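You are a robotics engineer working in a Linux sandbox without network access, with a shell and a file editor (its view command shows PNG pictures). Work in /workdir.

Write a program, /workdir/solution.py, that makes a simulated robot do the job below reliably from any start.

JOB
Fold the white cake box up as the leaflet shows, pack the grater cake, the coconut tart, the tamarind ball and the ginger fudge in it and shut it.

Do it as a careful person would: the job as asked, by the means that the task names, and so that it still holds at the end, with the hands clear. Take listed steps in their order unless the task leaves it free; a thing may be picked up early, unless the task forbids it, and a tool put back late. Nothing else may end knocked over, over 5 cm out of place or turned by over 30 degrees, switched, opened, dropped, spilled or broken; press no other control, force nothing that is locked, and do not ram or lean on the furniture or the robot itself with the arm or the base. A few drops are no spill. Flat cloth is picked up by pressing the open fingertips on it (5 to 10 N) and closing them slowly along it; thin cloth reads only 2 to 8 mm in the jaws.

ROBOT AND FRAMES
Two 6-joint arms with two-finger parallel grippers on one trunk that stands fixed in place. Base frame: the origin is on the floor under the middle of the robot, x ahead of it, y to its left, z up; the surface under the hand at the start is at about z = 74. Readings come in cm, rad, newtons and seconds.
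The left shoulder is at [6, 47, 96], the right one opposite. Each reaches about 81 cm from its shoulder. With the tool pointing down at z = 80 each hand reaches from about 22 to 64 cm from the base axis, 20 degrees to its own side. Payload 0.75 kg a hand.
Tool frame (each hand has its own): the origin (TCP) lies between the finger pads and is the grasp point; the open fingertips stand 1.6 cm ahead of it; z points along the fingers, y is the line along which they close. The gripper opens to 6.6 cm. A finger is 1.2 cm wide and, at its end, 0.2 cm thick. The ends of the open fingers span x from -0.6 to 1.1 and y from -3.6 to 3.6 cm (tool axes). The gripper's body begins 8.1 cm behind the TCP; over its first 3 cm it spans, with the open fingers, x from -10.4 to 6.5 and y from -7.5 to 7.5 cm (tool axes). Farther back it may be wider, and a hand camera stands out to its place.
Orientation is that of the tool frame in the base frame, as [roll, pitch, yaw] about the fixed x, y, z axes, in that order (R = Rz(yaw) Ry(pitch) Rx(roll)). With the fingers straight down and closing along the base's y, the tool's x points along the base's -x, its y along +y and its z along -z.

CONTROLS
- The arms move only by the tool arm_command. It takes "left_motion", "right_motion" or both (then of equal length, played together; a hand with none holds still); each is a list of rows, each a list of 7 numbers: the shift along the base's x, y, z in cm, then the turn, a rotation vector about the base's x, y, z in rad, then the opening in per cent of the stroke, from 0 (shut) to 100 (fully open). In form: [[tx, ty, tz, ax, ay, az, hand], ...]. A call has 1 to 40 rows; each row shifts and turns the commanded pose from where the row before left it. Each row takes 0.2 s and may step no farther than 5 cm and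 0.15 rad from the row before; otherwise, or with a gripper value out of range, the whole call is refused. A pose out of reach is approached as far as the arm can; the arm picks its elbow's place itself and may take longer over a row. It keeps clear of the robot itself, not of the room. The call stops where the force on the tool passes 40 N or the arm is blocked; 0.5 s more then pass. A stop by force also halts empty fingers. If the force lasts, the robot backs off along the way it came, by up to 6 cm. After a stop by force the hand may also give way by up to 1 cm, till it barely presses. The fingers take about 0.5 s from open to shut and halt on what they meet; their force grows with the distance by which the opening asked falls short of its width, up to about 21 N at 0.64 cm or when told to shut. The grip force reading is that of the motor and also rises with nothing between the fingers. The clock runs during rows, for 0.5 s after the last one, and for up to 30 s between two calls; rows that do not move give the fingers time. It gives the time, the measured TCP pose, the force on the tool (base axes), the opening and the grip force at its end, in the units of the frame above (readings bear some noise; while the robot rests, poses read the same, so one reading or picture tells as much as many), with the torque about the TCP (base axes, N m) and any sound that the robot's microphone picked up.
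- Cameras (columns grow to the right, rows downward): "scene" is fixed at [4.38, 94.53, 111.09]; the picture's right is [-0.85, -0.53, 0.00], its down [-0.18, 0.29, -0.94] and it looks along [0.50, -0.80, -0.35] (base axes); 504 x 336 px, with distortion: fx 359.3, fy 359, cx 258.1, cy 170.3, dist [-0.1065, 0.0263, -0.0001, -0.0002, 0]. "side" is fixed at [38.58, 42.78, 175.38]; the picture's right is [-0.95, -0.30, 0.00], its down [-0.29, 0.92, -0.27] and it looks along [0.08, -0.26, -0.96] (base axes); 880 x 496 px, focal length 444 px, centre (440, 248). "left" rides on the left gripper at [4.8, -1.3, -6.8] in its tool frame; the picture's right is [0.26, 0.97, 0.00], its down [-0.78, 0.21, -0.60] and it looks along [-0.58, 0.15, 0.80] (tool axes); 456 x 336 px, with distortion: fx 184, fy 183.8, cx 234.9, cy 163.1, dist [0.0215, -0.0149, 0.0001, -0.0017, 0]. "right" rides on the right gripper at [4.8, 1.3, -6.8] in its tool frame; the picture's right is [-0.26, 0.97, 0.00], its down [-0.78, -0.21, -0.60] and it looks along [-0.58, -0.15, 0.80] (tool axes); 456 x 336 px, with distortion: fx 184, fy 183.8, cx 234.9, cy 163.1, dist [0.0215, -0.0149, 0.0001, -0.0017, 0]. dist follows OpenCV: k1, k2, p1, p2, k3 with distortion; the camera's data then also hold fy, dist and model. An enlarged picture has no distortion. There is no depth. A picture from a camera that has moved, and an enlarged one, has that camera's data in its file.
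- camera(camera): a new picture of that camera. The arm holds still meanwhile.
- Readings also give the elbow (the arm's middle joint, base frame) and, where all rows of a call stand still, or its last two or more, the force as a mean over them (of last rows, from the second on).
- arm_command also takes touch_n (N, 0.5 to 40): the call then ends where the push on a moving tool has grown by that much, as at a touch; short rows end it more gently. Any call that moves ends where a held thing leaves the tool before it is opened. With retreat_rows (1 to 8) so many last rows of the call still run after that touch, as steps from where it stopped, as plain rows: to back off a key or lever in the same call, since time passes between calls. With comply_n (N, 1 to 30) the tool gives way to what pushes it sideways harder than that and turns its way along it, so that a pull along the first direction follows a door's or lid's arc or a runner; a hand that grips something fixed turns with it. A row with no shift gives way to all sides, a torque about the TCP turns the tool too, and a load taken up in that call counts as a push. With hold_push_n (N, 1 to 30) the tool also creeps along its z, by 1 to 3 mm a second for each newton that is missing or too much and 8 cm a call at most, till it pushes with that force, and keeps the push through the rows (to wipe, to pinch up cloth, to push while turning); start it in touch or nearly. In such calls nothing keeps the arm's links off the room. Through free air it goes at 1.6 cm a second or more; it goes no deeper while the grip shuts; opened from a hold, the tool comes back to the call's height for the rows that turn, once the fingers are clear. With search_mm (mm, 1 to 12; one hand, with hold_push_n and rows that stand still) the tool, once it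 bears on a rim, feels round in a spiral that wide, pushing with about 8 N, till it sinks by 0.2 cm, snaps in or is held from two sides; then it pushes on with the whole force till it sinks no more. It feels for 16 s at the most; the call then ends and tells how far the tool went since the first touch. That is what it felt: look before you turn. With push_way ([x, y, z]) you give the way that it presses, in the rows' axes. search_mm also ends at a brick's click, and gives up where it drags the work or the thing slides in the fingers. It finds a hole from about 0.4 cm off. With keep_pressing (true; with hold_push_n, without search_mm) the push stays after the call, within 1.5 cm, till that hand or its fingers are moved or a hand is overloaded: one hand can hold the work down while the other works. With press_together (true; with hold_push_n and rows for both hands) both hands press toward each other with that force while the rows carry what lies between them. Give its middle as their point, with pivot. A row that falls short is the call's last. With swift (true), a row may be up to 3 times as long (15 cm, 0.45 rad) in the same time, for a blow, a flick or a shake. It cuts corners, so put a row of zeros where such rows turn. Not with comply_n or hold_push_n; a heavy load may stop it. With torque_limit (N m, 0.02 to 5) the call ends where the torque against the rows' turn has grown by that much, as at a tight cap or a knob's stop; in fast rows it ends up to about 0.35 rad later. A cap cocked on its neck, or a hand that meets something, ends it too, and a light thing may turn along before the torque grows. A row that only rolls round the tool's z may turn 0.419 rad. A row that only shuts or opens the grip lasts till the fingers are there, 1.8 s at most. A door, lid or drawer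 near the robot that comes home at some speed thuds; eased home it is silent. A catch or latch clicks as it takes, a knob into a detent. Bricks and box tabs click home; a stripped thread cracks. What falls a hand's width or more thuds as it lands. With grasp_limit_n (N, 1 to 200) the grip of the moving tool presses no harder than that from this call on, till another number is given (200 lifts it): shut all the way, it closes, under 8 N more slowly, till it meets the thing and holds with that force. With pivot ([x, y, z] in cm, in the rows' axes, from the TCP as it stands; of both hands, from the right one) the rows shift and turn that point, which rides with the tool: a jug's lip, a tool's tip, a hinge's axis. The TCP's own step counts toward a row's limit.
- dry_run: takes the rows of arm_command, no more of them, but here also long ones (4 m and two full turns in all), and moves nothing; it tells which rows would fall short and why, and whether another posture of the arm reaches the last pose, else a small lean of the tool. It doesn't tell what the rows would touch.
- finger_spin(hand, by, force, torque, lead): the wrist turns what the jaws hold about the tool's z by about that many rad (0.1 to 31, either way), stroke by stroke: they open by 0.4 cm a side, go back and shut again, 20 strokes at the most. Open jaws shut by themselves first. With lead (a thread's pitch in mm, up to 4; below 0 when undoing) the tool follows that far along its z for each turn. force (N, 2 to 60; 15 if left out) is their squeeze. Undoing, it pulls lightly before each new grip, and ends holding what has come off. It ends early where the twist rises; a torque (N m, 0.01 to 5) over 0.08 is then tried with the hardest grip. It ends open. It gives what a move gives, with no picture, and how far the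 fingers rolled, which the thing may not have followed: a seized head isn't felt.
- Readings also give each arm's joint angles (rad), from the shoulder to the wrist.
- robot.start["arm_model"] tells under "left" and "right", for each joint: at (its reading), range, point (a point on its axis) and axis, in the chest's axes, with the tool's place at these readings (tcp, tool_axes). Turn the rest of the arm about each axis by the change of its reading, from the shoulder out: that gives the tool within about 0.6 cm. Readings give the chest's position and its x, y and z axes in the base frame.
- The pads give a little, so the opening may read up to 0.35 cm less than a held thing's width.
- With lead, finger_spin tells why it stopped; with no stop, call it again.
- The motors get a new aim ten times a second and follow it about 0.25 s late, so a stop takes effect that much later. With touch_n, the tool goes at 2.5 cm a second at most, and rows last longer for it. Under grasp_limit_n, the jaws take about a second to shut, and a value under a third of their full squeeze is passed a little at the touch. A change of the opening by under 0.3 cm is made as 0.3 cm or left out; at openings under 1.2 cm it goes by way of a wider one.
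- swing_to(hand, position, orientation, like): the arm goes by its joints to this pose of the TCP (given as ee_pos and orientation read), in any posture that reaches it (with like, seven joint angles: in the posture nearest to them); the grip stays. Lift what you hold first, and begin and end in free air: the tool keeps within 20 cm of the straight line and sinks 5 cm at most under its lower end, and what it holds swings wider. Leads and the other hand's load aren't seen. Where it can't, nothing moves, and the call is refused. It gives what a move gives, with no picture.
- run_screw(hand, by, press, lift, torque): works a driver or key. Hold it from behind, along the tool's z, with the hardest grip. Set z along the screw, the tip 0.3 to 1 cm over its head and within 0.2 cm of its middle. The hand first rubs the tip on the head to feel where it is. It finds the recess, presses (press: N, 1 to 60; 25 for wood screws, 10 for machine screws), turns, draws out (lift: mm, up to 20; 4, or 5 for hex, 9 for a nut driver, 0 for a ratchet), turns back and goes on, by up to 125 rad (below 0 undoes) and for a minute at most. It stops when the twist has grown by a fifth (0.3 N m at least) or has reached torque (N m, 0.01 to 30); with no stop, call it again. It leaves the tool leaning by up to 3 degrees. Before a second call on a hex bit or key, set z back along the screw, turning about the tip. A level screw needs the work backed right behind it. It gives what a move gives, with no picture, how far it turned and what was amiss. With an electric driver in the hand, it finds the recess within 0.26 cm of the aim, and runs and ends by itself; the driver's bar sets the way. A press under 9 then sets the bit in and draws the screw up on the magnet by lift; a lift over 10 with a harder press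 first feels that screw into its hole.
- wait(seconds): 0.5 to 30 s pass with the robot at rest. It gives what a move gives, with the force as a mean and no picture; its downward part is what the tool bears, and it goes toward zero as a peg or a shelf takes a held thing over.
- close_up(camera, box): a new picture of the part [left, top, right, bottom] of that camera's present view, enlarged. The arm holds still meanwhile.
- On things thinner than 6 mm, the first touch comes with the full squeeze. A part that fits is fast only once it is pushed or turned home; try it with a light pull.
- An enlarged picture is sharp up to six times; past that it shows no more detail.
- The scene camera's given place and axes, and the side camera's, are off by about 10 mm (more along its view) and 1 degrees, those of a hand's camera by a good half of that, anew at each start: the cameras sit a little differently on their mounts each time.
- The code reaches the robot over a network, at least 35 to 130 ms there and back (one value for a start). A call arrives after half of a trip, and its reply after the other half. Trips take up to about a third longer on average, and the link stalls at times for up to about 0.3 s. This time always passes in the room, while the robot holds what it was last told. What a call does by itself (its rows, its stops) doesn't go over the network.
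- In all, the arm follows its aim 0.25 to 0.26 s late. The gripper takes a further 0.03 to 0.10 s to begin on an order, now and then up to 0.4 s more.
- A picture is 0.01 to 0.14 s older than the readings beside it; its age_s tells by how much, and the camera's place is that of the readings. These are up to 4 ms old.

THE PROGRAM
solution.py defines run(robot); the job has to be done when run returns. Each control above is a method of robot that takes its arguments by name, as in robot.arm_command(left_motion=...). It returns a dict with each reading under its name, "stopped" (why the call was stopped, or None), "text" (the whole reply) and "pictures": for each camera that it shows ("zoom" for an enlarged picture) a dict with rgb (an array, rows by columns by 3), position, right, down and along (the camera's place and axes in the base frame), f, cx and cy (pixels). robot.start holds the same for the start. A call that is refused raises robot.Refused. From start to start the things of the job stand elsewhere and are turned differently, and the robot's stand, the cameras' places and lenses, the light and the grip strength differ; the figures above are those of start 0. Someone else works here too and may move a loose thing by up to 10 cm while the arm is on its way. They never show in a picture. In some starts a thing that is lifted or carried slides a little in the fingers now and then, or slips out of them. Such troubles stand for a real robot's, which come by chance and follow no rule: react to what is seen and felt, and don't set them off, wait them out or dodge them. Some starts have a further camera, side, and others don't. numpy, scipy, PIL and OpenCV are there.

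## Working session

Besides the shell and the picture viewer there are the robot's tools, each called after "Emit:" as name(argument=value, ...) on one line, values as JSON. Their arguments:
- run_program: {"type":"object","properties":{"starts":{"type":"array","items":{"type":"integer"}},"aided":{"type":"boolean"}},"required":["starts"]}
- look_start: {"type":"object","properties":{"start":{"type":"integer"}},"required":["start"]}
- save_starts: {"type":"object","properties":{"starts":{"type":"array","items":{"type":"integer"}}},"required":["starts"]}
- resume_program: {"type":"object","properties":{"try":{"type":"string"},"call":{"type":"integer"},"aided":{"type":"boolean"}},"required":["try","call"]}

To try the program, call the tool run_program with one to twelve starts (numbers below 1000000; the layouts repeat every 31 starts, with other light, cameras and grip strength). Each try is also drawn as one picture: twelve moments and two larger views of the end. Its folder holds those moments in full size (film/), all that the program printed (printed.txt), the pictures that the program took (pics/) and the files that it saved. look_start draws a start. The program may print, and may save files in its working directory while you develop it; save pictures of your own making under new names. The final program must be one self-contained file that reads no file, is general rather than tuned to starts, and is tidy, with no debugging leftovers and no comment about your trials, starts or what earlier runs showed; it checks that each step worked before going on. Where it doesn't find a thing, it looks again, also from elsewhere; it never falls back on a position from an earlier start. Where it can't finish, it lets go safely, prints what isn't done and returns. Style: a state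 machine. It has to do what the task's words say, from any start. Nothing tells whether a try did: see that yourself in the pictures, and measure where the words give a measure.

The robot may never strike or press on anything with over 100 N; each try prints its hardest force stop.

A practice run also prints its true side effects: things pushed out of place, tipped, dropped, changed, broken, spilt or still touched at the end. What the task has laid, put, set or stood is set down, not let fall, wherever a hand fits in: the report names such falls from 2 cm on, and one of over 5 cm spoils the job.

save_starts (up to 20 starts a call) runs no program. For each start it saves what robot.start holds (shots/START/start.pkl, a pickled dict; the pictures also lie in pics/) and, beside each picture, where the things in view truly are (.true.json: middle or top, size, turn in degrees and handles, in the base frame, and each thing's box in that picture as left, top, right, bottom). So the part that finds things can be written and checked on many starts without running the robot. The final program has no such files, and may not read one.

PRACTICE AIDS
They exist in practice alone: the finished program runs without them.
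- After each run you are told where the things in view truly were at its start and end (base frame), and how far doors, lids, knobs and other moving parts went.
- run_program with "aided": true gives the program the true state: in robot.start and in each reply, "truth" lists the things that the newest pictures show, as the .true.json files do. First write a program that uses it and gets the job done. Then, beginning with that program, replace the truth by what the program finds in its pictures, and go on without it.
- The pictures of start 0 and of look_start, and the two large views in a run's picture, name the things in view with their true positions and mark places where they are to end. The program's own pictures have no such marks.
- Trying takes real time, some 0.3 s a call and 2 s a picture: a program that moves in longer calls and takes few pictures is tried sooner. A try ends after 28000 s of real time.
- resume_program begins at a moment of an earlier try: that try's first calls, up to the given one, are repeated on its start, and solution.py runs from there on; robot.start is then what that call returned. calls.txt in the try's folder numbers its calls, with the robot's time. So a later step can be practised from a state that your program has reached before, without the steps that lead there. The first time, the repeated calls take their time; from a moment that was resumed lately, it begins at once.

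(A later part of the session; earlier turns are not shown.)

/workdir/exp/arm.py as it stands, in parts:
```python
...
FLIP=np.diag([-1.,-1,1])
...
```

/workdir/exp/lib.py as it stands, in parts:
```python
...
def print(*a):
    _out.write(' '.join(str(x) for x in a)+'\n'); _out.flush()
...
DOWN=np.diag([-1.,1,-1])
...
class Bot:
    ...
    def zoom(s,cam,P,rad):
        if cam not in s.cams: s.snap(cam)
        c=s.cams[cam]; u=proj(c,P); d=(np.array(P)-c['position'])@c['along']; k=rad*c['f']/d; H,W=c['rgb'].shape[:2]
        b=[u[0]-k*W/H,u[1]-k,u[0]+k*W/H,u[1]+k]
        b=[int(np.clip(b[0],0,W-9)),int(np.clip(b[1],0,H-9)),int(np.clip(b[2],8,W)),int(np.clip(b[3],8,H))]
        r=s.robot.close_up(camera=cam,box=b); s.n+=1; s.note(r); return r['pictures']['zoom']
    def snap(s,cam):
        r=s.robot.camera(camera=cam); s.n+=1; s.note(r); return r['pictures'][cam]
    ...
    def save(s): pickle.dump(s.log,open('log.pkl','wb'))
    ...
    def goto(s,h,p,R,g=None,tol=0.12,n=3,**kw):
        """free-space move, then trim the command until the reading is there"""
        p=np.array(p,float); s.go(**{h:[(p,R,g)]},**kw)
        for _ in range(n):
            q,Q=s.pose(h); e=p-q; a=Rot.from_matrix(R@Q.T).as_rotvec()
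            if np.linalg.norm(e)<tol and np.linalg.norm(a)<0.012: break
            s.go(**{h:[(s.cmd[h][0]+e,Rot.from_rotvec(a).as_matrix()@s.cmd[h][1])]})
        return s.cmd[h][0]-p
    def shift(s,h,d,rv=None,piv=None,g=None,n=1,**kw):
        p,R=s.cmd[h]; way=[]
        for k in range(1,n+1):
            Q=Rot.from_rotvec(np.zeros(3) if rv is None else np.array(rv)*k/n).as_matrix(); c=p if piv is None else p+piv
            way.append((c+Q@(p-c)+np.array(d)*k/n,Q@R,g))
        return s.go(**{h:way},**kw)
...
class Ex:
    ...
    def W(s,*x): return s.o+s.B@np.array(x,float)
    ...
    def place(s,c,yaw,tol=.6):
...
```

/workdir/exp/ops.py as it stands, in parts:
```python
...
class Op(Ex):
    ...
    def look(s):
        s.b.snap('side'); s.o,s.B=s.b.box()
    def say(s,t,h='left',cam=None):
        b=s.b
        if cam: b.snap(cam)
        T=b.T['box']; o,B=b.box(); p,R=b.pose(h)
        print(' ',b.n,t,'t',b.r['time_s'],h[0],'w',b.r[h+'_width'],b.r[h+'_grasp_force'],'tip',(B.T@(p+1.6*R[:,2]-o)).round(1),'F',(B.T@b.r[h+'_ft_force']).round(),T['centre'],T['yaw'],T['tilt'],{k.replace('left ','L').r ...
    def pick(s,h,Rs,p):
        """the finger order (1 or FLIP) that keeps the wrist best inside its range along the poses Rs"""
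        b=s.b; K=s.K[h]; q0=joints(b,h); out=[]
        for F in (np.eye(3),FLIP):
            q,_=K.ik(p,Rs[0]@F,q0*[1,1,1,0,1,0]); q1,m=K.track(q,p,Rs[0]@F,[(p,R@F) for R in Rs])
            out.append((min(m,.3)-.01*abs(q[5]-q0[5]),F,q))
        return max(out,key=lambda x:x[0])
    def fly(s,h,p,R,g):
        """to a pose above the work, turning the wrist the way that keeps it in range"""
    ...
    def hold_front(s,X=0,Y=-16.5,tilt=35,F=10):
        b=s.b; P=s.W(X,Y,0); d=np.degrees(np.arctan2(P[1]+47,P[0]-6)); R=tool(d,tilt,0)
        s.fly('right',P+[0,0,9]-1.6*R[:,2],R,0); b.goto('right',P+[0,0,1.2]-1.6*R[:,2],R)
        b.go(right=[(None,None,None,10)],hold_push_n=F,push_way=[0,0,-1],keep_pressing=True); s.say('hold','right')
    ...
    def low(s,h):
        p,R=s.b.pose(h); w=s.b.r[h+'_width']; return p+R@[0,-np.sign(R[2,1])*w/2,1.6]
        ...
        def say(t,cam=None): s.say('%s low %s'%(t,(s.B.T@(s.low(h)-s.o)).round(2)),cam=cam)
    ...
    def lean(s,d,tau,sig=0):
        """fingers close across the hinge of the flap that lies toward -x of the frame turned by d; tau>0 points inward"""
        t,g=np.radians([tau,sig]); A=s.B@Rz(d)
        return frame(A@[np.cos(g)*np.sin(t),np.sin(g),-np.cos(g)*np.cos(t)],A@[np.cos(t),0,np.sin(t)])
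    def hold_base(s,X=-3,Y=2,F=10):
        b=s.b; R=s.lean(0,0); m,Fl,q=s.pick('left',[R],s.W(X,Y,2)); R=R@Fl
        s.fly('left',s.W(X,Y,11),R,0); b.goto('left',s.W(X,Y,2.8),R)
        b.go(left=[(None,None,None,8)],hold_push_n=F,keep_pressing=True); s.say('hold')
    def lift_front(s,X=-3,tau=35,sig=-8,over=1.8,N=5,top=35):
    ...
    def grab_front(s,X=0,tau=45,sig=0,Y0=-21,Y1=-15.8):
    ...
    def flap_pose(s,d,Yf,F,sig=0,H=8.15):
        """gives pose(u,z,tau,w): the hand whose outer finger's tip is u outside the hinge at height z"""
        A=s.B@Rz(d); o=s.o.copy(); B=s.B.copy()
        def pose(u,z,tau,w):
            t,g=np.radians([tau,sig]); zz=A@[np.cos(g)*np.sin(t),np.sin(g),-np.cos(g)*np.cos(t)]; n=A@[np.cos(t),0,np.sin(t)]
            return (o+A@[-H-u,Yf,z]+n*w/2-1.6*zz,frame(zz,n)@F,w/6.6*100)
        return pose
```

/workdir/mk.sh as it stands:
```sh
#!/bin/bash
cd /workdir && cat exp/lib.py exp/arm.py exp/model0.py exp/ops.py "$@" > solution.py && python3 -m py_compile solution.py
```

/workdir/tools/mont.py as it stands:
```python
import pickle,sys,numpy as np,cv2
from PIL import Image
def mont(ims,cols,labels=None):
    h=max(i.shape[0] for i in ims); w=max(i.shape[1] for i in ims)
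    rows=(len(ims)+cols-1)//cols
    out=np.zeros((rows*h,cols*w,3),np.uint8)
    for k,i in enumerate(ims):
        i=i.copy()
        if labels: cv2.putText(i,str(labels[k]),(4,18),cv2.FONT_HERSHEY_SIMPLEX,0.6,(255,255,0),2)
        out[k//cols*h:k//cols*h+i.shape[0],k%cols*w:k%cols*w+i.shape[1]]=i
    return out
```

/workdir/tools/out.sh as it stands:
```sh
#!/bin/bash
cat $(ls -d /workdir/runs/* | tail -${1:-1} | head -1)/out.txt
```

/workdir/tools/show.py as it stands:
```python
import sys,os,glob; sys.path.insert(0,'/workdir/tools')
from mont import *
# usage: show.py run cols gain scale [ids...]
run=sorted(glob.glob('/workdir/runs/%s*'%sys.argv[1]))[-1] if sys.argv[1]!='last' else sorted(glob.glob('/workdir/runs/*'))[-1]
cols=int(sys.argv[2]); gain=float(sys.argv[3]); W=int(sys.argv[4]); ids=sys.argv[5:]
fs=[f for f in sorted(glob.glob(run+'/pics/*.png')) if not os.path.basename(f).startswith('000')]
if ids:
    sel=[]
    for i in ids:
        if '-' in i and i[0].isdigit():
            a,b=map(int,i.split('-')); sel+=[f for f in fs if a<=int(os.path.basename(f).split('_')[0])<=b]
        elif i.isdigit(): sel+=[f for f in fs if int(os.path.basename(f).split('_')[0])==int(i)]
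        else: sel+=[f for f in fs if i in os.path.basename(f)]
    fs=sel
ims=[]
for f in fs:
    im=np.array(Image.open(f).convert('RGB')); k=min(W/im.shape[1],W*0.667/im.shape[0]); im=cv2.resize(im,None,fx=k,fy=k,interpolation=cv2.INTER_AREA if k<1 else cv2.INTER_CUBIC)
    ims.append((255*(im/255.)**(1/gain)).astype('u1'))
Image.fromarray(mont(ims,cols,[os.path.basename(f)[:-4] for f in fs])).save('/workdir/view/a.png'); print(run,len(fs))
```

Emit:
resume_program(try="037_start0", call=107, aided=true)

```text
start 0: the program ran to its end; ended at 127 s after 19 calls; force stops 0; side effects: none; picture: runs/038_start0/film.png
truly, at the start (base frame, cm): white cake box middle [41.0, 19.8, 74.1], turned 17.0 degrees; grater cake middle [45.0, -8.2, 75.5], turned -69.0 degrees; white cake box inside top [41.0, 19.9, 74.3], turned 17.0 degrees; coconut tart middle [47.3, -15.9, 75.4], turned -73.0 degrees; tamarind ball middle [53.0, -5.7, 75.7], turned -73.0 degrees; ginger fudge middle [55.4, -13.4, 75.4], turned 7.0 degrees; white cake box left side middle [30.9, 16.7, 74.1], turned to 0.0 degrees (shut 90.0, open 0.0); white cake box left front ear middle [34.1, 5.9, 74.1], turned to -0.0 degrees (shut 90.0, open 0.0); white cake box front wall middle [44.2, 9.1, 74.1], turned to -0.0 degrees (shut 90.0, open 0.0); white cake box wall top middle [45.0, 6.4, 74.1], turned to -0.0 degrees (shut 90.0, open 0.0); white cake box left back ear middle [27.7, 27.3, 74.1], turned to 0.0 degrees (shut 90.0, open 0.0); cooling tray middle [50.2, -10.8, 74.6], turned -73.0 degrees; white cake box inner wall middle [45.8, 3.8, 74.1], turned to 0.0 degrees (shut 90.0, open 0.0); white cake box back wall middle [37.9, 30.4, 74.1], turned to -0.0 degrees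 (shut 90.0, open 0.0); white cake box right side middle [51.2, 22.8, 74.1], turned to 0.0 degrees (shut 90.0, open 0.0); white cake box right front ear middle [54.4, 12.0, 74.1], turned to -0.0 degrees (shut 90.0, open 0.0)
truly, at the end (base frame, cm): white cake box middle [41.9, 26.7, 74.2], turned 15.0 degrees; grater cake middle [45.0, -8.2, 75.5], turned -69.0 degrees; white cake box inside top [41.9, 26.9, 74.3], turned 15.0 degrees; coconut tart middle [47.3, -15.9, 75.4], turned -73.0 degrees; tamarind ball middle [53.0, -5.7, 75.7], turned -73.0 degrees; ginger fudge middle [55.4, -13.4, 75.4], turned 7.0 degrees; white cake box inner wall middle [46.0, 10.7, 75.0], turned to 2.0 degrees (shut 90.0, open 0.0); white cake box wall top middle [45.4, 13.2, 74.3], turned to 13.5 degrees (shut 90.0, open 0.0); white cake box left side middle [31.6, 24.0, 74.2], turned to 0.1 degrees (shut 90.0, open 0.0); white cake box front wall middle [44.7, 15.9, 74.2], turned to 0.3 degrees (shut 90.0, open 0.0); white cake box back wall middle [39.1, 37.5, 74.2], turned to -0.0 degrees (shut 90.0, open 0.0); white cake box left back ear middle [28.9, 34.8, 74.2], turned to 0.1 degrees (shut 90.0, open 0.0); white cake box left front ear middle [34.5, 13.1, 74.2], turned to 0.2 degrees (shut 90.0, open 0.0); cooling tray middle [50.2, -10.8, 74.6], turned -73.0 degrees; white cake box right front ear middle [55.0, 18.5, 74.2], turned to 0.2 degrees (shut 90.0, open 0.0); white cake box right side middle [52.2, 29.3, 74.2], turned to 0.0 degrees (shut 90.0, open 0.0)
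truly, parts that move: white cake box left side turns from 90 (shut) to 0 (open) degrees: 0 at the start, 0 to 0.1 on the way, 0.1 at the end; white cake box left front ear turns from 90 (shut) to 0 (open) degrees: -0 at the start, -0 to 0.2 on the way, 0.2 at the end; white cake box front wall turns from 90 (shut) to 0 (open) degrees: -0 at the start, -0 to 2.7 on the way, 0.3 at the end; white cake box wall top turns from 90 (shut) to 0 (open) degrees: -0 at the start, -0 to 23.8 on the way, 13.5 at the end; white cake box left back ear turns from 90 (shut) to 0 (open) degrees: 0 at the start, 0 to 0.1 on the way, 0.1 at the end; white cake box inner wall turns from 90 (shut) to 0 (open) degrees: 0 at the start, 0 to 16.7 on the way, 2 at the end; white cake box back wall turns from 90 (shut) to 0 (open) degrees: -0 at the start, -1 to -0 on the way, -0 at the end; white cake box right side turns from 90 (shut) to 0 (open) degrees: 0 at the start, 0 to 0 on the way, 0 at the end
```

```bash
cd /workdir && tools/out.sh; python3 tools/show.py last 3 1.5 420 right zoom
```

```text
margin -0.3892194560750683
fly margin -0.02048667123454395
5 right hand out of reach, approached as far as the arm can: row 1 (row 1: joint 2 at its end (1 is at the shoulder); short by 0.8 cm and 0.017 rad)
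6 right hand out of reach, approached as far as the arm can: row 1 (row 1: joint 2 at its end (1 is at the shoulder); short by 0.7 cm and 0.017 rad)
7 right hand out of reach, approached as far as the arm can: row 1 (row 1: joint 2 at its end (1 is at the shoulder); short by 1.4 cm and 0.035 rad)
  7 over low [  0.12 -20.99   3.23] t 118.0 r w 5.0 0.0 tip [  0.1 -19.3   5. ] F [-4. -2.  5.] [42.0, 26.7, 74.1] 14.0 0 
8 right hand out of reach, approached as far as the arm can: row 4 (row 4: joint 2 at its end (1 is at the shoulder); short by 0.0 cm and 0.0 rad)
  8 table low [  0.01 -21.06   2.52] t 119.4 r w 5.0 0.0 tip [ -0.  -19.3   4.3] F [-6. -4.  6.] [42.0, 26.7, 74.1] 14.0 0 
9 right hand out of reach, approached as far as the arm can: row 1 (row 1: joint 2 at its end (1 is at the shoulder); short by 0.6 cm and 0.0 rad)
  10 under low [  0.01 -21.06   2.51] t 120.1 r w 5.0 0.0 tip [ -0.  -19.3   4.3] F [-7. -2.  5.] [42.0, 26.7, 74.1] 14.0 0 {'wall top': 14}
11 right hand out of reach, approached as far as the arm can: row 2 (row 2: joint 2 at its end (1 is at the shoulder); short by 0.6 cm and 0.0 rad)
  12 under low [ -0.08 -20.86   2.57] t 121.3 r w 5.0 0.0 tip [ -0.1 -19.1   4.4] F [-23. -13.   8.] [42.0, 26.7, 74.1] 14.0 0 {'wall top': 14}
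  14 shut low [ -1.12 -20.85   0.5 ] t 123.1 r w 0.0 14.9 tip [ -1.1 -20.8   0.5] F [18.  9. -7.] [42.0, 26.7, 74.1] 14.0 0 {'wall top': 14}
  17 ramp t 126.7 r w 0.0 14.6 tip [ -1.2 -21.    5.7] F [ 2.  2. -6.] [41.9, 26.7, 74.2] 15.0 0 {'wall top': 14}
{'inner wall': [46.0, 10.7, 75.0], 'left side': [31.6, 24.0, 74.2], 'wall top': [45.4, 13.2, 74.3], 'back wall': [39.1, 37.5, 74.2], 'front wall': [44.7, 15.9, 74.2], 'left front ear': [34.5, 13.1, 74.2], 'left back ear': [28.9, 34.8, 74.2], 'right side': [52.2, 29.3, 74.2], 'right back ear': [49.5, 40.1, 74.2], 'right front ear': [55.0, 18.5, 74.2]}
/workdir/runs/038_start0 4
```

View /workdir/view/a.png

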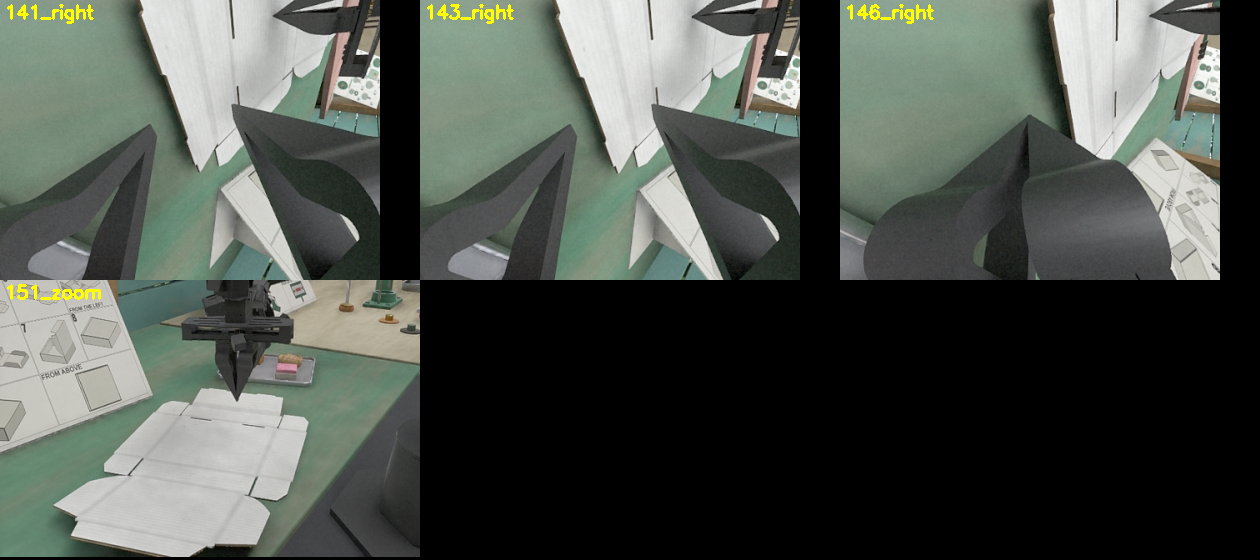

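```bash
cd /workdir && cat > exp/e22.py <<'E'
def run(robot):
    e=Op(robot); b=e.b
    e.place([43,23],-10)
    e.hold_base(); e.lift_front(X=0,tau=35,sig=-8,over=1.5,N=4,top=38)
    e.grab_front(sig=-8,tau=42)
    b.cmd['left']=b.pose('left'); b.shift('left',[0,0,10],n=3)
    b.shift('right',[0,0,6],n=6); e.say('ramp','right',cam='side'); print({k:v['centre'] for k,v in b.T.items() if 'centre' in v and ('side' in k or 'ear' in k or 'wall' in k)})
    b.zoom('scene',e.W(0,0,4),20)
    b.save()
E
./mk.sh exp/e22.py
```

```text
(no output)
```

Emit:
run_program(starts=[0], aided=true)

```text
start 0: the program ran to its end; ended at 93 s after 85 calls; force stops 1, the hardest at 40 N; side effects: none; picture: runs/039_start0/film.png
truly, at the start (base frame, cm): white cake box middle [41.0, 19.8, 74.1], turned 17.0 degrees; grater cake middle [45.0, -8.2, 75.5], turned -69.0 degrees; white cake box inside top [41.0, 19.9, 74.3], turned 17.0 degrees; coconut tart middle [47.3, -15.9, 75.4], turned -73.0 degrees; tamarind ball middle [53.0, -5.7, 75.7], turned -73.0 degrees; ginger fudge middle [55.4, -13.4, 75.4], turned 7.0 degrees; white cake box left side middle [30.9, 16.7, 74.1], turned to 0.0 degrees (shut 90.0, open 0.0); white cake box left front ear middle [34.1, 5.9, 74.1], turned to -0.0 degrees (shut 90.0, open 0.0); white cake box front wall middle [44.2, 9.1, 74.1], turned to -0.0 degrees (shut 90.0, open 0.0); white cake box wall top middle [45.0, 6.4, 74.1], turned to -0.0 degrees (shut 90.0, open 0.0); white cake box left back ear middle [27.7, 27.3, 74.1], turned to 0.0 degrees (shut 90.0, open 0.0); cooling tray middle [50.2, -10.8, 74.6], turned -73.0 degrees; white cake box inner wall middle [45.8, 3.8, 74.1], turned to 0.0 degrees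 (shut 90.0, open 0.0); white cake box back wall middle [37.9, 30.4, 74.1], turned to -0.0 degrees (shut 90.0, open 0.0); white cake box right side middle [51.2, 22.8, 74.1], turned to 0.0 degrees (shut 90.0, open 0.0); white cake box right front ear middle [54.4, 12.0, 74.1], turned to -0.0 degrees (shut 90.0, open 0.0)
truly, at the end (base frame, cm): white cake box middle [43.1, 27.6, 74.2], turned -3.0 degrees; grater cake middle [45.0, -8.2, 75.5], turned -69.0 degrees; white cake box inside top [43.1, 27.8, 74.3], turned -3.0 degrees; coconut tart middle [47.3, -15.9, 75.4], turned -73.0 degrees; tamarind ball middle [53.0, -5.7, 75.7], turned -73.0 degrees; ginger fudge middle [55.4, -13.4, 75.4], turned 7.0 degrees; white cake box inner wall middle [42.1, 11.0, 74.2], turned to 0.2 degrees (shut 90.0, open 0.0); white cake box wall top middle [42.3, 13.7, 74.2], turned to 0.3 degrees (shut 90.0, open 0.0); white cake box front wall middle [42.4, 16.5, 74.2], turned to 0.0 degrees (shut 90.0, open 0.0); white cake box left side middle [32.5, 28.3, 74.2], turned to 0.3 degrees (shut 90.0, open 0.0); white cake box right front ear middle [53.0, 15.8, 74.2], turned to 0.2 degrees (shut 90.0, open 0.0); white cake box left front ear middle [31.8, 17.0, 74.2], turned to 0.2 degrees (shut 90.0, open 0.0); white cake box back wall middle [43.8, 38.7, 74.1], turned to -0.0 degrees (shut 90.0, open 0.0); white cake box right side middle [53.7, 27.0, 74.2], turned to 0.4 degrees (shut 90.0, open 0.0); white cake box left back ear middle [33.2, 39.3, 74.2], turned to 0.3 degrees (shut 90.0, open 0.0); cooling tray middle [50.2, -10.8, 74.6], turned -73.0 degrees
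truly, parts that move: white cake box left side turns from 90 (shut) to 0 (open) degrees: 0 at the start, 0 to 0.3 on the way, 0.3 at the end; white cake box left front ear turns from 90 (shut) to 0 (open) degrees: -0 at the start, -0 to 0.2 on the way, 0.2 at the end; white cake box front wall turns from 90 (shut) to 0 (open) degrees: -0 at the start, -0 to 2.5 on the way, 0 at the end; white cake box wall top turns from 90 (shut) to 0 (open) degrees: -0 at the start, -0.4 to 3.3 on the way, 0.3 at the end; white cake box left back ear turns from 90 (shut) to 0 (open) degrees: 0 at the start, 0 to 0.3 on the way, 0.3 at the end; white cake box inner wall turns from 90 (shut) to 0 (open) degrees: 0 at the start, -0.3 to 3 on the way, 0.2 at the end; white cake box back wall turns from 90 (shut) to 0 (open) degrees: -0 at the start, -0 to 0.1 on the way, -0 at the end; white cake box right side turns from 90 (shut) to 0 (open) degrees: 0 at the start, 0 to 0.4 on the way, 0.4 at the end
```

```bash
cd /workdir && tools/out.sh; python3 tools/show.py last 4 1.5 320 right; tail -1 runs/039*/calls.txt
```

```text
13 drag t 11.5 w 0.0 p [ -0.5 -15.8   5. ] F [-1.6, 2.7, -6.4] [36.5, 23.3, 74.2] 12.0 0 {}
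27 drag t 27.9 w 0.0 p [-1.  31.4  5.8] F [-1.3, 0.8, -4.9] [46.3, 22.5, 74.1] -4.0 0 {}
40 drag t 41.7 w 0.0 p [ -0.9 -16.    5.1] F [-1.8, 1.9, -4.7] [42.5, 23.4, 74.2] -9.0 0 {}
  44 hold t 49.2 l w 0.0 16.4 tip [-3.   2.   0.2] F [-2. -1. 12.] [42.6, 23.3, 74.1] -9.0 0 
margin 0.2997250685918358
  50 over low [ -0.14 -20.14   2.05] t 54.7 r w 6.6 0.2 tip [ -0.1 -17.4   4. ] F [-4. -5.  4.] [42.6, 23.3, 74.1] -9.0 0 
  51 table low [ -0.03 -20.     0.55] t 57.3 r w 6.6 0.0 tip [ -0.  -17.3   2.5] F [ -6. -11.   7.] [42.6, 23.3, 74.1] -9.0 0 
  52 near low [  0.46 -18.9    0.57] t 58.6 r w 6.6 0.2 tip [  0.5 -16.2   2.5] F [ -6. -16.   9.] [42.6, 23.3, 74.1] -9.0 0 
  53 edge low [  0.51 -18.38   0.56] t 59.6 r w 6.6 0.0 tip [  0.5 -15.7   2.5] F [ -6. -15.   7.] [42.6, 23.3, 74.1] -9.0 0 
  54 edge low [  0.68 -18.12   0.56] t 60.6 r w 6.6 0.0 tip [  0.6 -15.6   2.5] F [ -8. -23.  11.] [42.7, 23.5, 74.1] -9.0 0 
  56 edge low [  0.93 -17.78   0.58] t 61.5 r w 6.6 0.1 tip [  0.5 -15.5   2.5] F [ -7. -26.  13.] [42.8, 23.7, 74.1] -8.0 0 {}
  58 5 low [  0.81 -17.82   0.56] t 63.4 r w 6.6 0.1 tip [  0.4 -15.6   2.4] F [ -6. -21.   6.] [42.8, 23.8, 74.1] -8.0 0 {}
  60 12 low [  0.81 -17.75   1.02] t 65.2 r w 6.6 0.1 tip [  0.4 -15.5   2.8] F [ -6. -20.   2.] [42.8, 23.8, 74.1] -8.0 0 {}
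  62 20 low [  0.85 -17.67   1.58] t 67.0 r w 6.6 0.0 tip [  0.4 -15.4   3.4] F [ -3. -19.  -0.] [42.9, 23.8, 74.1] -8.0 0 {'inner wall': 3, 'wall top': 3}
  64 28 low [  0.09 -15.99   3.48] t 68.9 r w 6.6 0.0 tip [ -0.6 -14.    5.3] F [-4. -9. -1.] [42.9, 24.0, 74.1] -7.0 0 {}
  66 38 low [  0.25 -13.89   5.5 ] t 70.7 r w 6.6 0.1 tip [ -0.3 -11.9   7.4] F [ -8. -16.   1.] [42.9, 24.0, 74.1] -7.0 0 {}
  68 off low [ -0.34 -19.17   3.38] t 72.4 r w 6.6 0.0 tip [ -1.1 -17.1   5.2] F [ 7. 14. -6.] [42.9, 24.0, 74.1] -7.0 0 {}
margin 0.2944384043790796
  74 over low [ -0.22 -21.7    0.33] t 81.1 r w 5.07 0.1 tip [ -0.2 -19.7   2. ] F [ 0.  4. -5.] [42.9, 23.9, 74.1] -7.0 0 
75 right hand out of reach, approached as far as the arm can: row 8 (row 8: joint 6 at its end (1 is at the shoulder); short by 0.0 cm and 0.0 rad)
  75 table low [  0.18 -21.15   0.26] t 83.3 r w 5.1 0.1 tip [  0.2 -19.2   2. ] F [-5. -7.  7.] [42.9, 23.9, 74.1] -7.0 0 
  77 under low [  2.23 -17.12   0.48] t 86.1 r w 5.24 2.6 tip [  0.8 -16.5   2.2] F [ -8. -23.  12.] [43.3, 25.2, 74.1] -3.0 0 {}
  79 under low [  2.27 -16.85   0.56] t 88.4 r w 5.2 4.6 tip [  1.  -16.5   2.3] F [ -1. -29.  14.] [43.2, 25.4, 74.1] -3.0 0 {}
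80  right t 89.4 p [42.19  8.01 76.42] err [ 3.6  -1.03 -0.19] rerr [-1.21 -1.12 -2.23] F [2.8, 1.0, -0.9] w 0.0 16.6 stopped in row 2 (left hand): the force on the tool passed its limit at 40 N (the readings are from after the stop); the commanded pose is now the measured one
  81 shut low [  1.54 -14.92   1.24] t 89.4 r w 0.0 16.6 tip [  0.5 -18.6   1.2] F [ 3.  1. -1.] [43.1, 27.6, 74.1] -3.0 0 {}
  84 ramp t 93.0 r w 0.0 16.5 tip [  0.5 -18.8   5.4] F [ 3.  5. -6.] [43.1, 27.6, 74.2] -3.0 0 {}
{'left side': [32.5, 28.3, 74.2], 'left front ear': [31.8, 17.0, 74.2], 'front wall': [42.4, 16.5, 74.2], 'wall top': [42.3, 13.7, 74.2], 'left back ear': [33.2, 39.3, 74.2], 'inner wall': [42.1, 11.0, 74.2], 'back wall': [43.8, 38.7, 74.1], 'right side': [53.7, 27.0, 74.2], 'right front ear': [53.0, 15.8, 74.2], 'right back ear': [54.3, 38.0, 74.2]}
/workdir/runs/039_start0 4
85 93.1 s close_up
```

```bash
cd /workdir && sed -n 38,42p runs/039_start0/calls.txt; cat > exp/e23.py <<'E'
def run(robot):
    e=Op(robot); b=e.b; h='left'
    b.shift('left',[0,0,8],n=3); e.fly('left',e.W(-8,2,14),DOWN,100)
    e.hold_front(X=1,Y=-15.5,tilt=35,F=18)
    for tau,sig,press,over in [(5,0,.6,1.2),(20,0,.6,1.2),(20,0,1.2,1.2),(20,12,1.2,1.2),(20,-12,1.2,1.2),(32,0,1.2,1.2),(10,0,1.2,2),(20,0,1.2,2),(20,12,.6,2)]:
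        e.look(); R=e.lean(0,tau,sig); F=FLIP if (e.B.T@R[:,0])[1]>0 else np.eye(3)
        P=e.flap_pose(0,-5,F,sig); p,R,g=P(6.2,4,tau,6.6)
        e.fly(h,p,R,g); p,R,g=P(6.2,.8,tau,6.6); b.goto(h,p,R)
        def st(): return '%s F%s'%((e.B.T@(e.low(h)-e.o)).round(2),(e.B.T@b.r[h+'_ft_force']).round())
        b.shift(h,[0,0,-.7-press],n=4); s1=st()
        b.shift(h,e.B@[1.3+over,0,0],n=6); s2=st()
        b.shift(h,e.B@[.15,0,press+.9],n=3); b.snap('side'); s3=st(); a3=b.T['left side']['now']; z3=b.T['left side']['centre'][2]
        b.shift(h,e.B@[.15,0,.7],n=2); b.snap('side'); s4=st(); a4=b.T['left side']['now']; z4=b.T['left side']['centre'][2]
        print((tau,sig,press,over),s1,s2,'|',s3,a3,z3,'|',s4,a4,z4,b.T['box']['centre'],b.T['box']['yaw'])
        b.shift(h,e.B@[-3,0,0],n=3); b.shift(h,[0,0,3],n=2)
    b.save()
E
./mk.sh exp/e23.py
```

```text
38 40.6 s arm_command
39 41.7 s arm_command
40 41.8 s close_up
41 44.8 s arm_command
42 46.3 s arm_command
```

Emit:
resume_program(try="039_start0", call=40, aided=true)

```text
start 0: the program ran to its end; ended at 156 s after 130 calls; force stops 5, the hardest at 46 N; side effects: none; picture: runs/040_start0/film.png
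truly, at the start (base frame, cm): white cake box middle [41.0, 19.8, 74.1], turned 17.0 degrees; grater cake middle [45.0, -8.2, 75.5], turned -69.0 degrees; white cake box inside top [41.0, 19.9, 74.3], turned 17.0 degrees; coconut tart middle [47.3, -15.9, 75.4], turned -73.0 degrees; tamarind ball middle [53.0, -5.7, 75.7], turned -73.0 degrees; ginger fudge middle [55.4, -13.4, 75.4], turned 7.0 degrees; white cake box left side middle [30.9, 16.7, 74.1], turned to 0.0 degrees (shut 90.0, open 0.0); white cake box left front ear middle [34.1, 5.9, 74.1], turned to -0.0 degrees (shut 90.0, open 0.0); white cake box front wall middle [44.2, 9.1, 74.1], turned to -0.0 degrees (shut 90.0, open 0.0); white cake box wall top middle [45.0, 6.4, 74.1], turned to -0.0 degrees (shut 90.0, open 0.0); white cake box left back ear middle [27.7, 27.3, 74.1], turned to 0.0 degrees (shut 90.0, open 0.0); cooling tray middle [50.2, -10.8, 74.6], turned -73.0 degrees; white cake box inner wall middle [45.8, 3.8, 74.1], turned to 0.0 degrees (shut 90.0, open 0.0); white cake box back wall middle [37.9, 30.4, 74.1], turned to -0.0 degrees (shut 90.0, open 0.0); white cake box right side middle [51.2, 22.8, 74.1], turned to 0.0 degrees (shut 90.0, open 0.0); white cake box right front ear middle [54.4, 12.0, 74.1], turned to -0.0 degrees (shut 90.0, open 0.0)
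truly, at the end (base frame, cm): white cake box middle [45.6, 24.6, 74.2], turned -4.0 degrees; grater cake middle [45.0, -8.2, 75.5], turned -69.0 degrees; white cake box inside top [45.6, 24.8, 74.3], turned -4.0 degrees; coconut tart middle [47.3, -15.9, 75.4], turned -73.0 degrees; tamarind ball middle [53.0, -5.7, 75.7], turned -73.0 degrees; ginger fudge middle [55.4, -13.4, 75.4], turned 7.0 degrees; white cake box inner wall middle [44.4, 8.0, 74.2], turned to 0.2 degrees (shut 90.0, open 0.0); white cake box wall top middle [44.6, 10.7, 74.2], turned to -0.2 degrees (shut 90.0, open 0.0); white cake box front wall middle [44.8, 13.5, 74.2], turned to 0.0 degrees (shut 90.0, open 0.0); white cake box left side middle [35.0, 25.4, 74.2], turned to -0.0 degrees (shut 90.0, open 0.0); white cake box left front ear middle [34.2, 14.1, 74.2], turned to 0.0 degrees (shut 90.0, open 0.0); white cake box right front ear middle [55.4, 12.7, 74.2], turned to 0.0 degrees (shut 90.0, open 0.0); white cake box left back ear middle [35.8, 36.4, 74.2], turned to 0.1 degrees (shut 90.0, open 0.0); cooling tray middle [50.2, -10.8, 74.6], turned -73.0 degrees; white cake box back wall middle [46.4, 35.7, 74.2], turned to -0.0 degrees (shut 90.0, open 0.0); white cake box right side middle [56.2, 23.9, 74.2], turned to 0.2 degrees (shut 90.0, open 0.0)
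truly, parts that move: white cake box left side turns from 90 (shut) to 0 (open) degrees: 0 at the start, 0 to 0 on the way, -0 at the end; white cake box left front ear turns from 90 (shut) to 0 (open) degrees: -0 at the start, -0 to -0 on the way, 0 at the end; white cake box front wall turns from 90 (shut) to 0 (open) degrees: -0 at the start, -0 to -0 on the way, 0 at the end; white cake box wall top turns from 90 (shut) to 0 (open) degrees: -0 at the start, -0.2 to -0 on the way, -0.2 at the end; white cake box left back ear turns from 90 (shut) to 0 (open) degrees: 0 at the start, 0 to 0.1 on the way, 0.1 at the end; white cake box inner wall turns from 90 (shut) to 0 (open) degrees: 0 at the start, 0 to 0.3 on the way, 0.2 at the end; white cake box back wall turns from 90 (shut) to 0 (open) degrees: -0 at the start, -0 to -0 on the way, -0 at the end; white cake box right side turns from 90 (shut) to 0 (open) degrees: 0 at the start, 0 to 0.2 on the way, 0.2 at the end
```

```bash
cd /workdir && tools/out.sh
```

```text
  9 hold t 54.2 r w 0.0 16.9 tip [  0.8 -15.6   1.3] F [ -5. -12.  19.] [43.1, 24.3, 74.2] -8.0 0 
16  left t 62.7 p [31.29 20.96 75.74] err [-1.93 -0.71  3.15] rerr [ 2.51 -1.46 -0.8 ] F [3.6, -5.4, 5.8] w 6.6 0.0 stopped in row 5 (left hand): the force on the tool passed its limit at 40 N (the readings are from after the stop); the commanded pose is now the measured one
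(5, 0, 0.6, 1.2) [-14.44  -4.92  -0.07] F[-1.  1. 19.] [-14.42  -4.9   -0.08] F[ 4. -5.  6.] | [-14.59  -4.69   0.62] F[ 2. -2. -7.] 0.0 74.2 | [-14.62  -4.6    1.29] F[-1.  1. -7.] 0.0 74.2 [43.2, 24.5, 74.2] -8.0
27 left hand out of reach, approached as far as the arm can: row 4 (row 4: joint 6 at its end (1 is at the shoulder); short by 0.5 cm and 0.017 rad)
28  left t 73.1 p [31.01 21.05 76.68] err [-2.14  0.18 -0.04] rerr [ 0.59  0.43 -0.86] F [0.9, -5.0, 5.9] w 6.6 0.1 stopped in row 5 (left hand): the force on the tool passed its limit at 40 N (the readings are from after the stop); the commanded pose is now the measured one
(20, 0, 0.6, 1.2) [-14.53  -4.97   0.11] F[-6.  3. 14.] [-14.19  -5.03   0.1 ] F[ 2. -5.  6.] | [-14.44  -4.88   0.89] F[ 2. -3. -7.] 0.0 74.2 | [-14.49  -4.72   1.47] F[-1. -0. -7.] 0.0 74.2 [43.2, 24.5, 74.2] -8.0
41 left hand out of reach, approached as far as the arm can: row 4 (row 4: joint 6 at its end (1 is at the shoulder); short by 0.7 cm and 0.017 rad)
42  left t 84.4 p [30.97 21.15 76.72] err [-2.44  0.29  0.01] rerr [ 0.2  0.2 -0.8] F [-0.1, -0.9, 6.7] w 6.6 0.1 stopped in row 3 (left hand): the force on the tool passed its limit at 40 N (the readings are from after the stop); the commanded pose is now the measured one
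(20, 0, 1.2, 1.2) [-14.27  -4.94   0.1 ] F[-17.  11.  23.] [-14.23  -4.95   0.12] F[ 0. -1.  7.] | [-14.51  -4.77   1.49] F[ 1. -0. -6.] 0.0 74.2 | [-14.53  -4.6    2.06] F[-2.  1. -8.] 0.0 74.2 [43.2, 24.5, 74.2] -8.0
52 left hand out of reach, approached as far as the arm can: row 1 (row 1: joint 6 at its end (1 is at the shoulder); short by 0.4 cm and 0.017 rad)
55 left hand out of reach, approached as far as the arm can: row 1 (row 1: joint 6 at its end (1 is at the shoulder); short by 0.7 cm and 0.017 rad)
(20, 12, 1.2, 1.2) [-14.2   -5.02   0.91] F[-5.  4.  5.] [-11.92  -5.18   0.83] F[-7.  7.  3.] | [-12.14  -4.68   1.72] F[-3.  2. -6.] 0.0 74.2 | [-11.99  -4.72   2.42] F[-2.  2. -7.] 0.0 74.2 [43.2, 24.5, 74.2] -8.0
69 left hand out of reach, approached as far as the arm can: row 2 (row 2: joint 6 at its end (1 is at the shoulder); short by 0.6 cm and 0.017 rad)
(20, -12, 1.2, 1.2) [-14.5   -4.82   0.48] F[-4.  2.  2.] [-12.34  -4.69   0.28] F[-6.  4.  4.] | [-12.65  -4.39   1.34] F[-3.  1. -7.] 0.0 74.2 | [-12.48  -4.37   2.01] F[-3.  2. -7.] 0.0 74.2 [44.1, 24.4, 74.2] -6.0
fly margin -0.496249532208203
78 left hand out of reach, approached as far as the arm can: row 3 (row 3: joint 6 at its end (1 is at the shoulder); short by 0.5 cm and 0.07 rad)
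79 left hand out of reach, approached as far as the arm can: row 1 (row 1: joint 6 at its end (1 is at the shoulder); short by 1.3 cm and 0.052 rad)
80 left hand out of reach, approached as far as the arm can: row 1 (row 1: joint 6 at its end (1 is at the shoulder); short by 1.3 cm and 0.052 rad)
81 left hand out of reach, approached as far as the arm can: row 1 (row 1: joint 6 at its end (1 is at the shoulder); short by 1.3 cm and 0.052 rad)
82 left hand out of reach, approached as far as the arm can: row 1 (row 1: joint 6 at its end (1 is at the shoulder); short by 1.3 cm and 0.052 rad)
83 left hand out of reach, approached as far as the arm can: row 3 (row 3: joint 6 at its end (1 is at the shoulder); short by 0.6 cm and 0.017 rad)
(32, 0, 1.2, 1.2) [-14.95  -4.28   4.17] F[-7.  5.  3.] [-12.52  -4.25   4.12] F[-6.  4.  4.] | [-12.65  -4.15   5.11] F[-2.  2. -6.] 0.0 74.2 | [-12.51  -4.12   5.8 ] F[-1.  2. -8.] 0.0 74.2 [44.1, 24.4, 74.2] -6.0
98  left t 130.5 p [32.25 20.51 76.12] err [-2.97 -0.21  1.21] rerr [-0.66 -0.17 -1.02] F [1.3, -4.2, 5.8] w 6.6 0.0 stopped in row 3 (left hand): the force on the tool passed its limit at 43 N (the readings are from after the stop); the commanded pose is now the measured one
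(10, 0, 1.2, 2) [-14.36  -5.07  -0.01] F[-8.  3. 34.] [-14.37  -5.07  -0.  ] F[ 2. -4.  6.] | [-14.6   -4.88   1.28] F[-0. -1. -8.] 0.0 74.2 | [-14.57  -4.72   1.85] F[-3.  1. -7.] 0.0 74.2 [44.1, 24.4, 74.2] -6.0
109 left hand out of reach, approached as far as the arm can: row 4 (row 4: joint 6 at its end (1 is at the shoulder); short by 0.6 cm and 0.017 rad)
110  left t 140.1 p [31.78 20.51 76.71] err [-3.21  0.29 -0.03] rerr [ 0.28  0.37 -0.69] F [-0.4, -2.4, 6.2] w 6.6 0.1 stopped in row 3 (left hand): the force on the tool passed its limit at 46 N (the readings are from after the stop); the commanded pose is now the measured one
(20, 0, 1.2, 2) [-14.49  -5.08   0.12] F[-12.   6.  25.] [-14.43  -5.08   0.11] F[-0. -2.  6.] | [-14.69  -4.88   1.41] F[ 1. -2. -7.] 0.0 74.2 | [-14.65  -4.7    2.03] F[-1.  0. -7.] 0.0 74.2 [44.1, 24.4, 74.2] -6.0
123 left hand out of reach, approached as far as the arm can: row 3 (row 3: joint 6 at its end (1 is at the shoulder); short by 0.5 cm and 0.017 rad)
(20, 12, 0.6, 2) [-14.3   -5.38   0.35] F[-4.  6.  4.] [-11.43  -5.47   0.36] F[-12.   6.  12.] | [-11.5   -4.78   0.49] F[-3.  2. -6.] -0.0 74.2 | [-11.35  -4.81   1.12] F[-2.  2. -7.] -0.0 74.2 [45.6, 24.6, 74.2] -4.0
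```

```bash
cd /workdir && cat > exp/e23.py <<'E'
def run(robot):
    e=Op(robot); b=e.b; h='left'
    b.shift('left',[0,0,8],n=3); e.fly('left',e.W(-8,2,14),DOWN,100)
    e.hold_front(X=1,Y=-15.5,tilt=35,F=18)
    for tau,sig,press,over in [(5,0,.1,1.2),(20,0,.1,1.2),(20,0,.3,1.2),(20,12,.2,1.2),(20,-12,.2,1.2),(30,0,.2,1.2),(10,0,.2,2),(20,0,.2,2),(20,12,.2,2)]:
        e.look(); R=e.lean(0,tau,sig); m,F,q=e.pick(h,[R],e.W(-12,-5,3))
        P=e.flap_pose(0,-5,F,sig); p,R,g=P(5.7,4,tau,6.6)
        e.fly(h,p,R,g); p,R,g=P(5.7,.8,tau,6.6); b.goto(h,p,R)
        def st(): return '%s F%s'%((e.B.T@(e.low(h)-e.o)).round(2),(e.B.T@b.r[h+'_ft_force']).round())
        b.shift(h,[0,0,-.7-press],n=4); s1=st()
        b.shift(h,e.B@[.8+over,0,0],n=6); s2=st()
        b.shift(h,e.B@[.15,0,press+1.1],n=3); b.snap('side'); s3=st(); a3=b.T['left side']['now']; z3=b.T['left side']['centre'][2]
        b.shift(h,e.B@[.15,0,.6],n=2); b.snap('side'); s4=st(); a4=b.T['left side']['now']; z4=b.T['left side']['centre'][2]
        print((tau,sig,press,over),s1,s2,'|',s3,a3,z3,'|',s4,a4,z4,b.T['box']['centre'],b.T['box']['yaw'])
        b.shift(h,e.B@[-3,0,0],n=3); b.shift(h,[0,0,3],n=2)
    b.save()
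E
./mk.sh exp/e23.py
```

```text
(no output)
```

Emit:
resume_program(try="039_start0", call=40, aided=true)

```text
start 0: the program ran to its end; ended at 185 s after 128 calls; force stops 6, the hardest at 41 N; side effects: none; picture: runs/041_start0/film.png
truly, at the start (base frame, cm): white cake box middle [41.0, 19.8, 74.1], turned 17.0 degrees; grater cake middle [45.0, -8.2, 75.5], turned -69.0 degrees; white cake box inside top [41.0, 19.9, 74.3], turned 17.0 degrees; coconut tart middle [47.3, -15.9, 75.4], turned -73.0 degrees; tamarind ball middle [53.0, -5.7, 75.7], turned -73.0 degrees; ginger fudge middle [55.4, -13.4, 75.4], turned 7.0 degrees; white cake box left side middle [30.9, 16.7, 74.1], turned to 0.0 degrees (shut 90.0, open 0.0); white cake box left front ear middle [34.1, 5.9, 74.1], turned to -0.0 degrees (shut 90.0, open 0.0); white cake box front wall middle [44.2, 9.1, 74.1], turned to -0.0 degrees (shut 90.0, open 0.0); white cake box wall top middle [45.0, 6.4, 74.1], turned to -0.0 degrees (shut 90.0, open 0.0); white cake box left back ear middle [27.7, 27.3, 74.1], turned to 0.0 degrees (shut 90.0, open 0.0); cooling tray middle [50.2, -10.8, 74.6], turned -73.0 degrees; white cake box inner wall middle [45.8, 3.8, 74.1], turned to 0.0 degrees (shut 90.0, open 0.0); white cake box back wall middle [37.9, 30.4, 74.1], turned to -0.0 degrees (shut 90.0, open 0.0); white cake box right side middle [51.2, 22.8, 74.1], turned to 0.0 degrees (shut 90.0, open 0.0); white cake box right front ear middle [54.4, 12.0, 74.1], turned to -0.0 degrees (shut 90.0, open 0.0)
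truly, at the end (base frame, cm): white cake box middle [46.8, 24.8, 74.2], turned -3.0 degrees; grater cake middle [45.0, -8.2, 75.5], turned -69.0 degrees; white cake box inside top [46.8, 25.0, 74.3], turned -3.0 degrees; coconut tart middle [47.3, -15.9, 75.4], turned -73.0 degrees; tamarind ball middle [53.0, -5.7, 75.7], turned -73.0 degrees; ginger fudge middle [55.4, -13.4, 75.4], turned 7.0 degrees; white cake box inner wall middle [45.7, 8.2, 74.2], turned to 0.2 degrees (shut 90.0, open 0.0); white cake box wall top middle [45.9, 10.9, 74.2], turned to -0.2 degrees (shut 90.0, open 0.0); white cake box front wall middle [46.1, 13.7, 74.2], turned to -0.0 degrees (shut 90.0, open 0.0); white cake box left side middle [36.2, 25.5, 74.2], turned to -0.0 degrees (shut 90.0, open 0.0); white cake box left front ear middle [35.5, 14.2, 74.2], turned to 0.0 degrees (shut 90.0, open 0.0); white cake box right front ear middle [56.7, 13.0, 74.2], turned to 0.0 degrees (shut 90.0, open 0.0); white cake box left back ear middle [36.9, 36.5, 74.2], turned to 0.1 degrees (shut 90.0, open 0.0); cooling tray middle [50.2, -10.8, 74.6], turned -73.0 degrees; white cake box back wall middle [47.4, 35.9, 74.2], turned to -0.0 degrees (shut 90.0, open 0.0); white cake box right side middle [57.4, 24.2, 74.2], turned to 0.2 degrees (shut 90.0, open 0.0)
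truly, parts that move: white cake box left side turns from 90 (shut) to 0 (open) degrees: 0 at the start, 0 to 1.1 on the way, -0 at the end; white cake box left front ear turns from 90 (shut) to 0 (open) degrees: -0 at the start, -0 to -0 on the way, 0 at the end; white cake box front wall turns from 90 (shut) to 0 (open) degrees: -0 at the start, -0.2 to -0 on the way, -0 at the end; white cake box wall top turns from 90 (shut) to 0 (open) degrees: -0 at the start, -0.2 to -0 on the way, -0.2 at the end; white cake box left back ear turns from 90 (shut) to 0 (open) degrees: 0 at the start, 0 to 0.1 on the way, 0.1 at the end; white cake box inner wall turns from 90 (shut) to 0 (open) degrees: 0 at the start, 0 to 0.4 on the way, 0.2 at the end; white cake box back wall turns from 90 (shut) to 0 (open) degrees: -0 at the start, -0 to -0 on the way, -0 at the end; white cake box right side turns from 90 (shut) to 0 (open) degrees: 0 at the start, 0 to 0.2 on the way, 0.2 at the end
```

```bash
cd /workdir && tools/out.sh
```

```text
  9 hold t 54.2 r w 0.0 16.9 tip [  0.9 -15.6   1.3] F [ -5. -14.  20.] [43.0, 24.3, 74.2] -8.0 0 
(5, 0, 0.1, 1.2) [-13.95  -5.02  -0.05] F[2. 0. 9.] [-13.16  -5.04  -0.06] F[-20.   8.  17.] | [-12.67  -4.72   0.08] F[-6.  3. -3.] 1.1 74.2 | [-12.64  -4.52   0.26] F[-4. -0. -6.] 1.1 74.2 [43.4, 24.4, 74.2] -9.0
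28  left t 78.7 p [32.07 21.13 76.73] err [-0.96 -0.69  2.76] rerr [ 2.09 -2.22 -0.59] F [2.0, -2.8, 5.6] w 6.6 0.0 stopped in row 6 (left hand): the force on the tool passed its limit at 40 N (the readings are from after the stop); the commanded pose is now the measured one
(20, 0, 0.1, 1.2) [-13.82  -4.97   0.09] F[-1.  1.  8.] [-13.34  -5.07   0.12] F[ 2. -2.  6.] | [-13.63  -4.96   0.62] F[ 3. -4. -8.] 1.1 74.2 | [-13.66  -4.87   1.14] F[ 1. -2. -7.] 1.1 74.2 [43.5, 24.6, 74.2] -9.0
42  left t 94.8 p [31.9  21.4  76.75] err [-1.61 -0.03  0.53] rerr [ 1.13  0.92 -0.45] F [0.9, -3.6, 5.1] w 6.6 0.1 stopped in row 6 (left hand): the force on the tool passed its limit at 40 N (the readings are from after the stop); the commanded pose is now the measured one
(20, 0, 0.3, 1.2) [-13.79  -4.88   0.13] F[-3.  0. 11.] [-13.52  -4.94   0.13] F[ 1. -3.  5.] | [-13.85  -4.77   0.8 ] F[ 2. -2. -7.] 1.1 74.2 | [-13.89  -4.69   1.33] F[-1.  0. -7.] 1.1 74.2 [43.5, 24.6, 74.2] -9.0
55  left t 110.2 p [31.91 20.89 76.92] err [-1.43 -0.15  0.82] rerr [ 1.13  1.46 -1.06] F [3.1, -5.3, 1.9] w 6.6 0.1 stopped in row 6 (left hand): the force on the tool passed its limit at 40 N (the readings are from after the stop); the commanded pose is now the measured one
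(20, 12, 0.2, 1.2) [-13.8   -5.02   0.34] F[-6.  3. 15.] [-13.45  -5.06   0.35] F[ 4. -5.  2.] | [-13.64  -4.97   0.99] F[ 4. -4. -8.] 1.1 74.2 | [-13.7   -4.83   1.39] F[ 0. -1. -7.] 1.1 74.2 [43.5, 24.6, 74.2] -9.0
68  left t 125.1 p [31.64 21.8  76.85] err [-1.89  0.08  0.92] rerr [0.91 0.48 0.14] F [-2.0, 0.1, 2.2] w 6.6 0.0 stopped in row 4 (left hand): the force on the tool passed its limit at 41 N (the readings are from after the stop); the commanded pose is now the measured one
(20, -12, 0.2, 1.2) [-13.83  -4.89   0.22] F[-14.   4.  16.] [-13.82  -4.93   0.23] F[-2. -0.  2.] | [-14.06  -4.74   0.76] F[ 3.  0. -6.] 1.1 74.2 | [-14.17  -4.63   1.31] F[-1.  2. -6.] 1.1 74.2 [43.5, 24.6, 74.2] -9.0
80  left t 135.3 p [31.28 21.21 77.22] err [-1.65  0.16  0.59] rerr [ 0.21 -0.44 -1.46] F [-0.4, -1.6, 5.5] w 6.6 0.0 stopped in row 4 (left hand): the force on the tool passed its limit at 40 N (the readings are from after the stop); the commanded pose is now the measured one
(30, 0, 0.2, 1.2) [-13.81  -5.11   0.19] F[-10.   6.  16.] [-13.6   -5.21   0.18] F[-0. -2.  6.] | [-13.88  -5.09   0.84] F[ 2. -4. -7.] 1.1 74.2 | [-13.83  -4.97   1.31] F[ 1. -2. -6.] 1.1 74.2 [43.5, 24.6, 74.2] -9.0
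(10, 0, 0.2, 2) [-13.95  -4.99   0.03] F[-2.  2.  5.] [-11.6   -5.16   0.02] F[-13.   5.  10.] | [-11.6   -4.62   0.13] F[-4.  2. -7.] 0.2 74.2 | [-11.55  -4.64   0.55] F[-3.  1. -8.] 0.2 74.2 [45.0, 24.7, 74.1] -7.0
(20, 0, 0.2, 2) [-14.01  -5.05   0.12] F[-3. -0. 10.] [-11.8   -5.2    0.13] F[-12.   5.   9.] | [-11.85  -4.77   0.11] F[-3.  3. -4.] -0.0 74.2 | [-11.8   -4.65   0.46] F[-2.  1. -7.] -0.0 74.2 [46.2, 24.8, 74.2] -4.0
122  left t 180.3 p [36.08 19.92 76.81] err [-0.97 -0.47  0.44] rerr [ 0.38  0.19 -1.69] F [8.6, -7.6, 0.1] w 6.49 0.0 stopped in row 6 (left hand): the force on the tool passed its limit at 40 N (the readings are from after the stop); the commanded pose is now the measured one
(20, 12, 0.2, 2) [-13.86  -4.83   0.25] F[-3.  1. 11.] [-12.28  -5.12   0.26] F[ 9. -7.  0.] | [-12.73  -4.92   0.78] F[ 7. -7. -7.] -0.0 74.2 | [-12.81  -4.83   1.27] F[ 2. -3. -6.] -0.0 74.2 [46.8, 24.8, 74.2] -3.0
```

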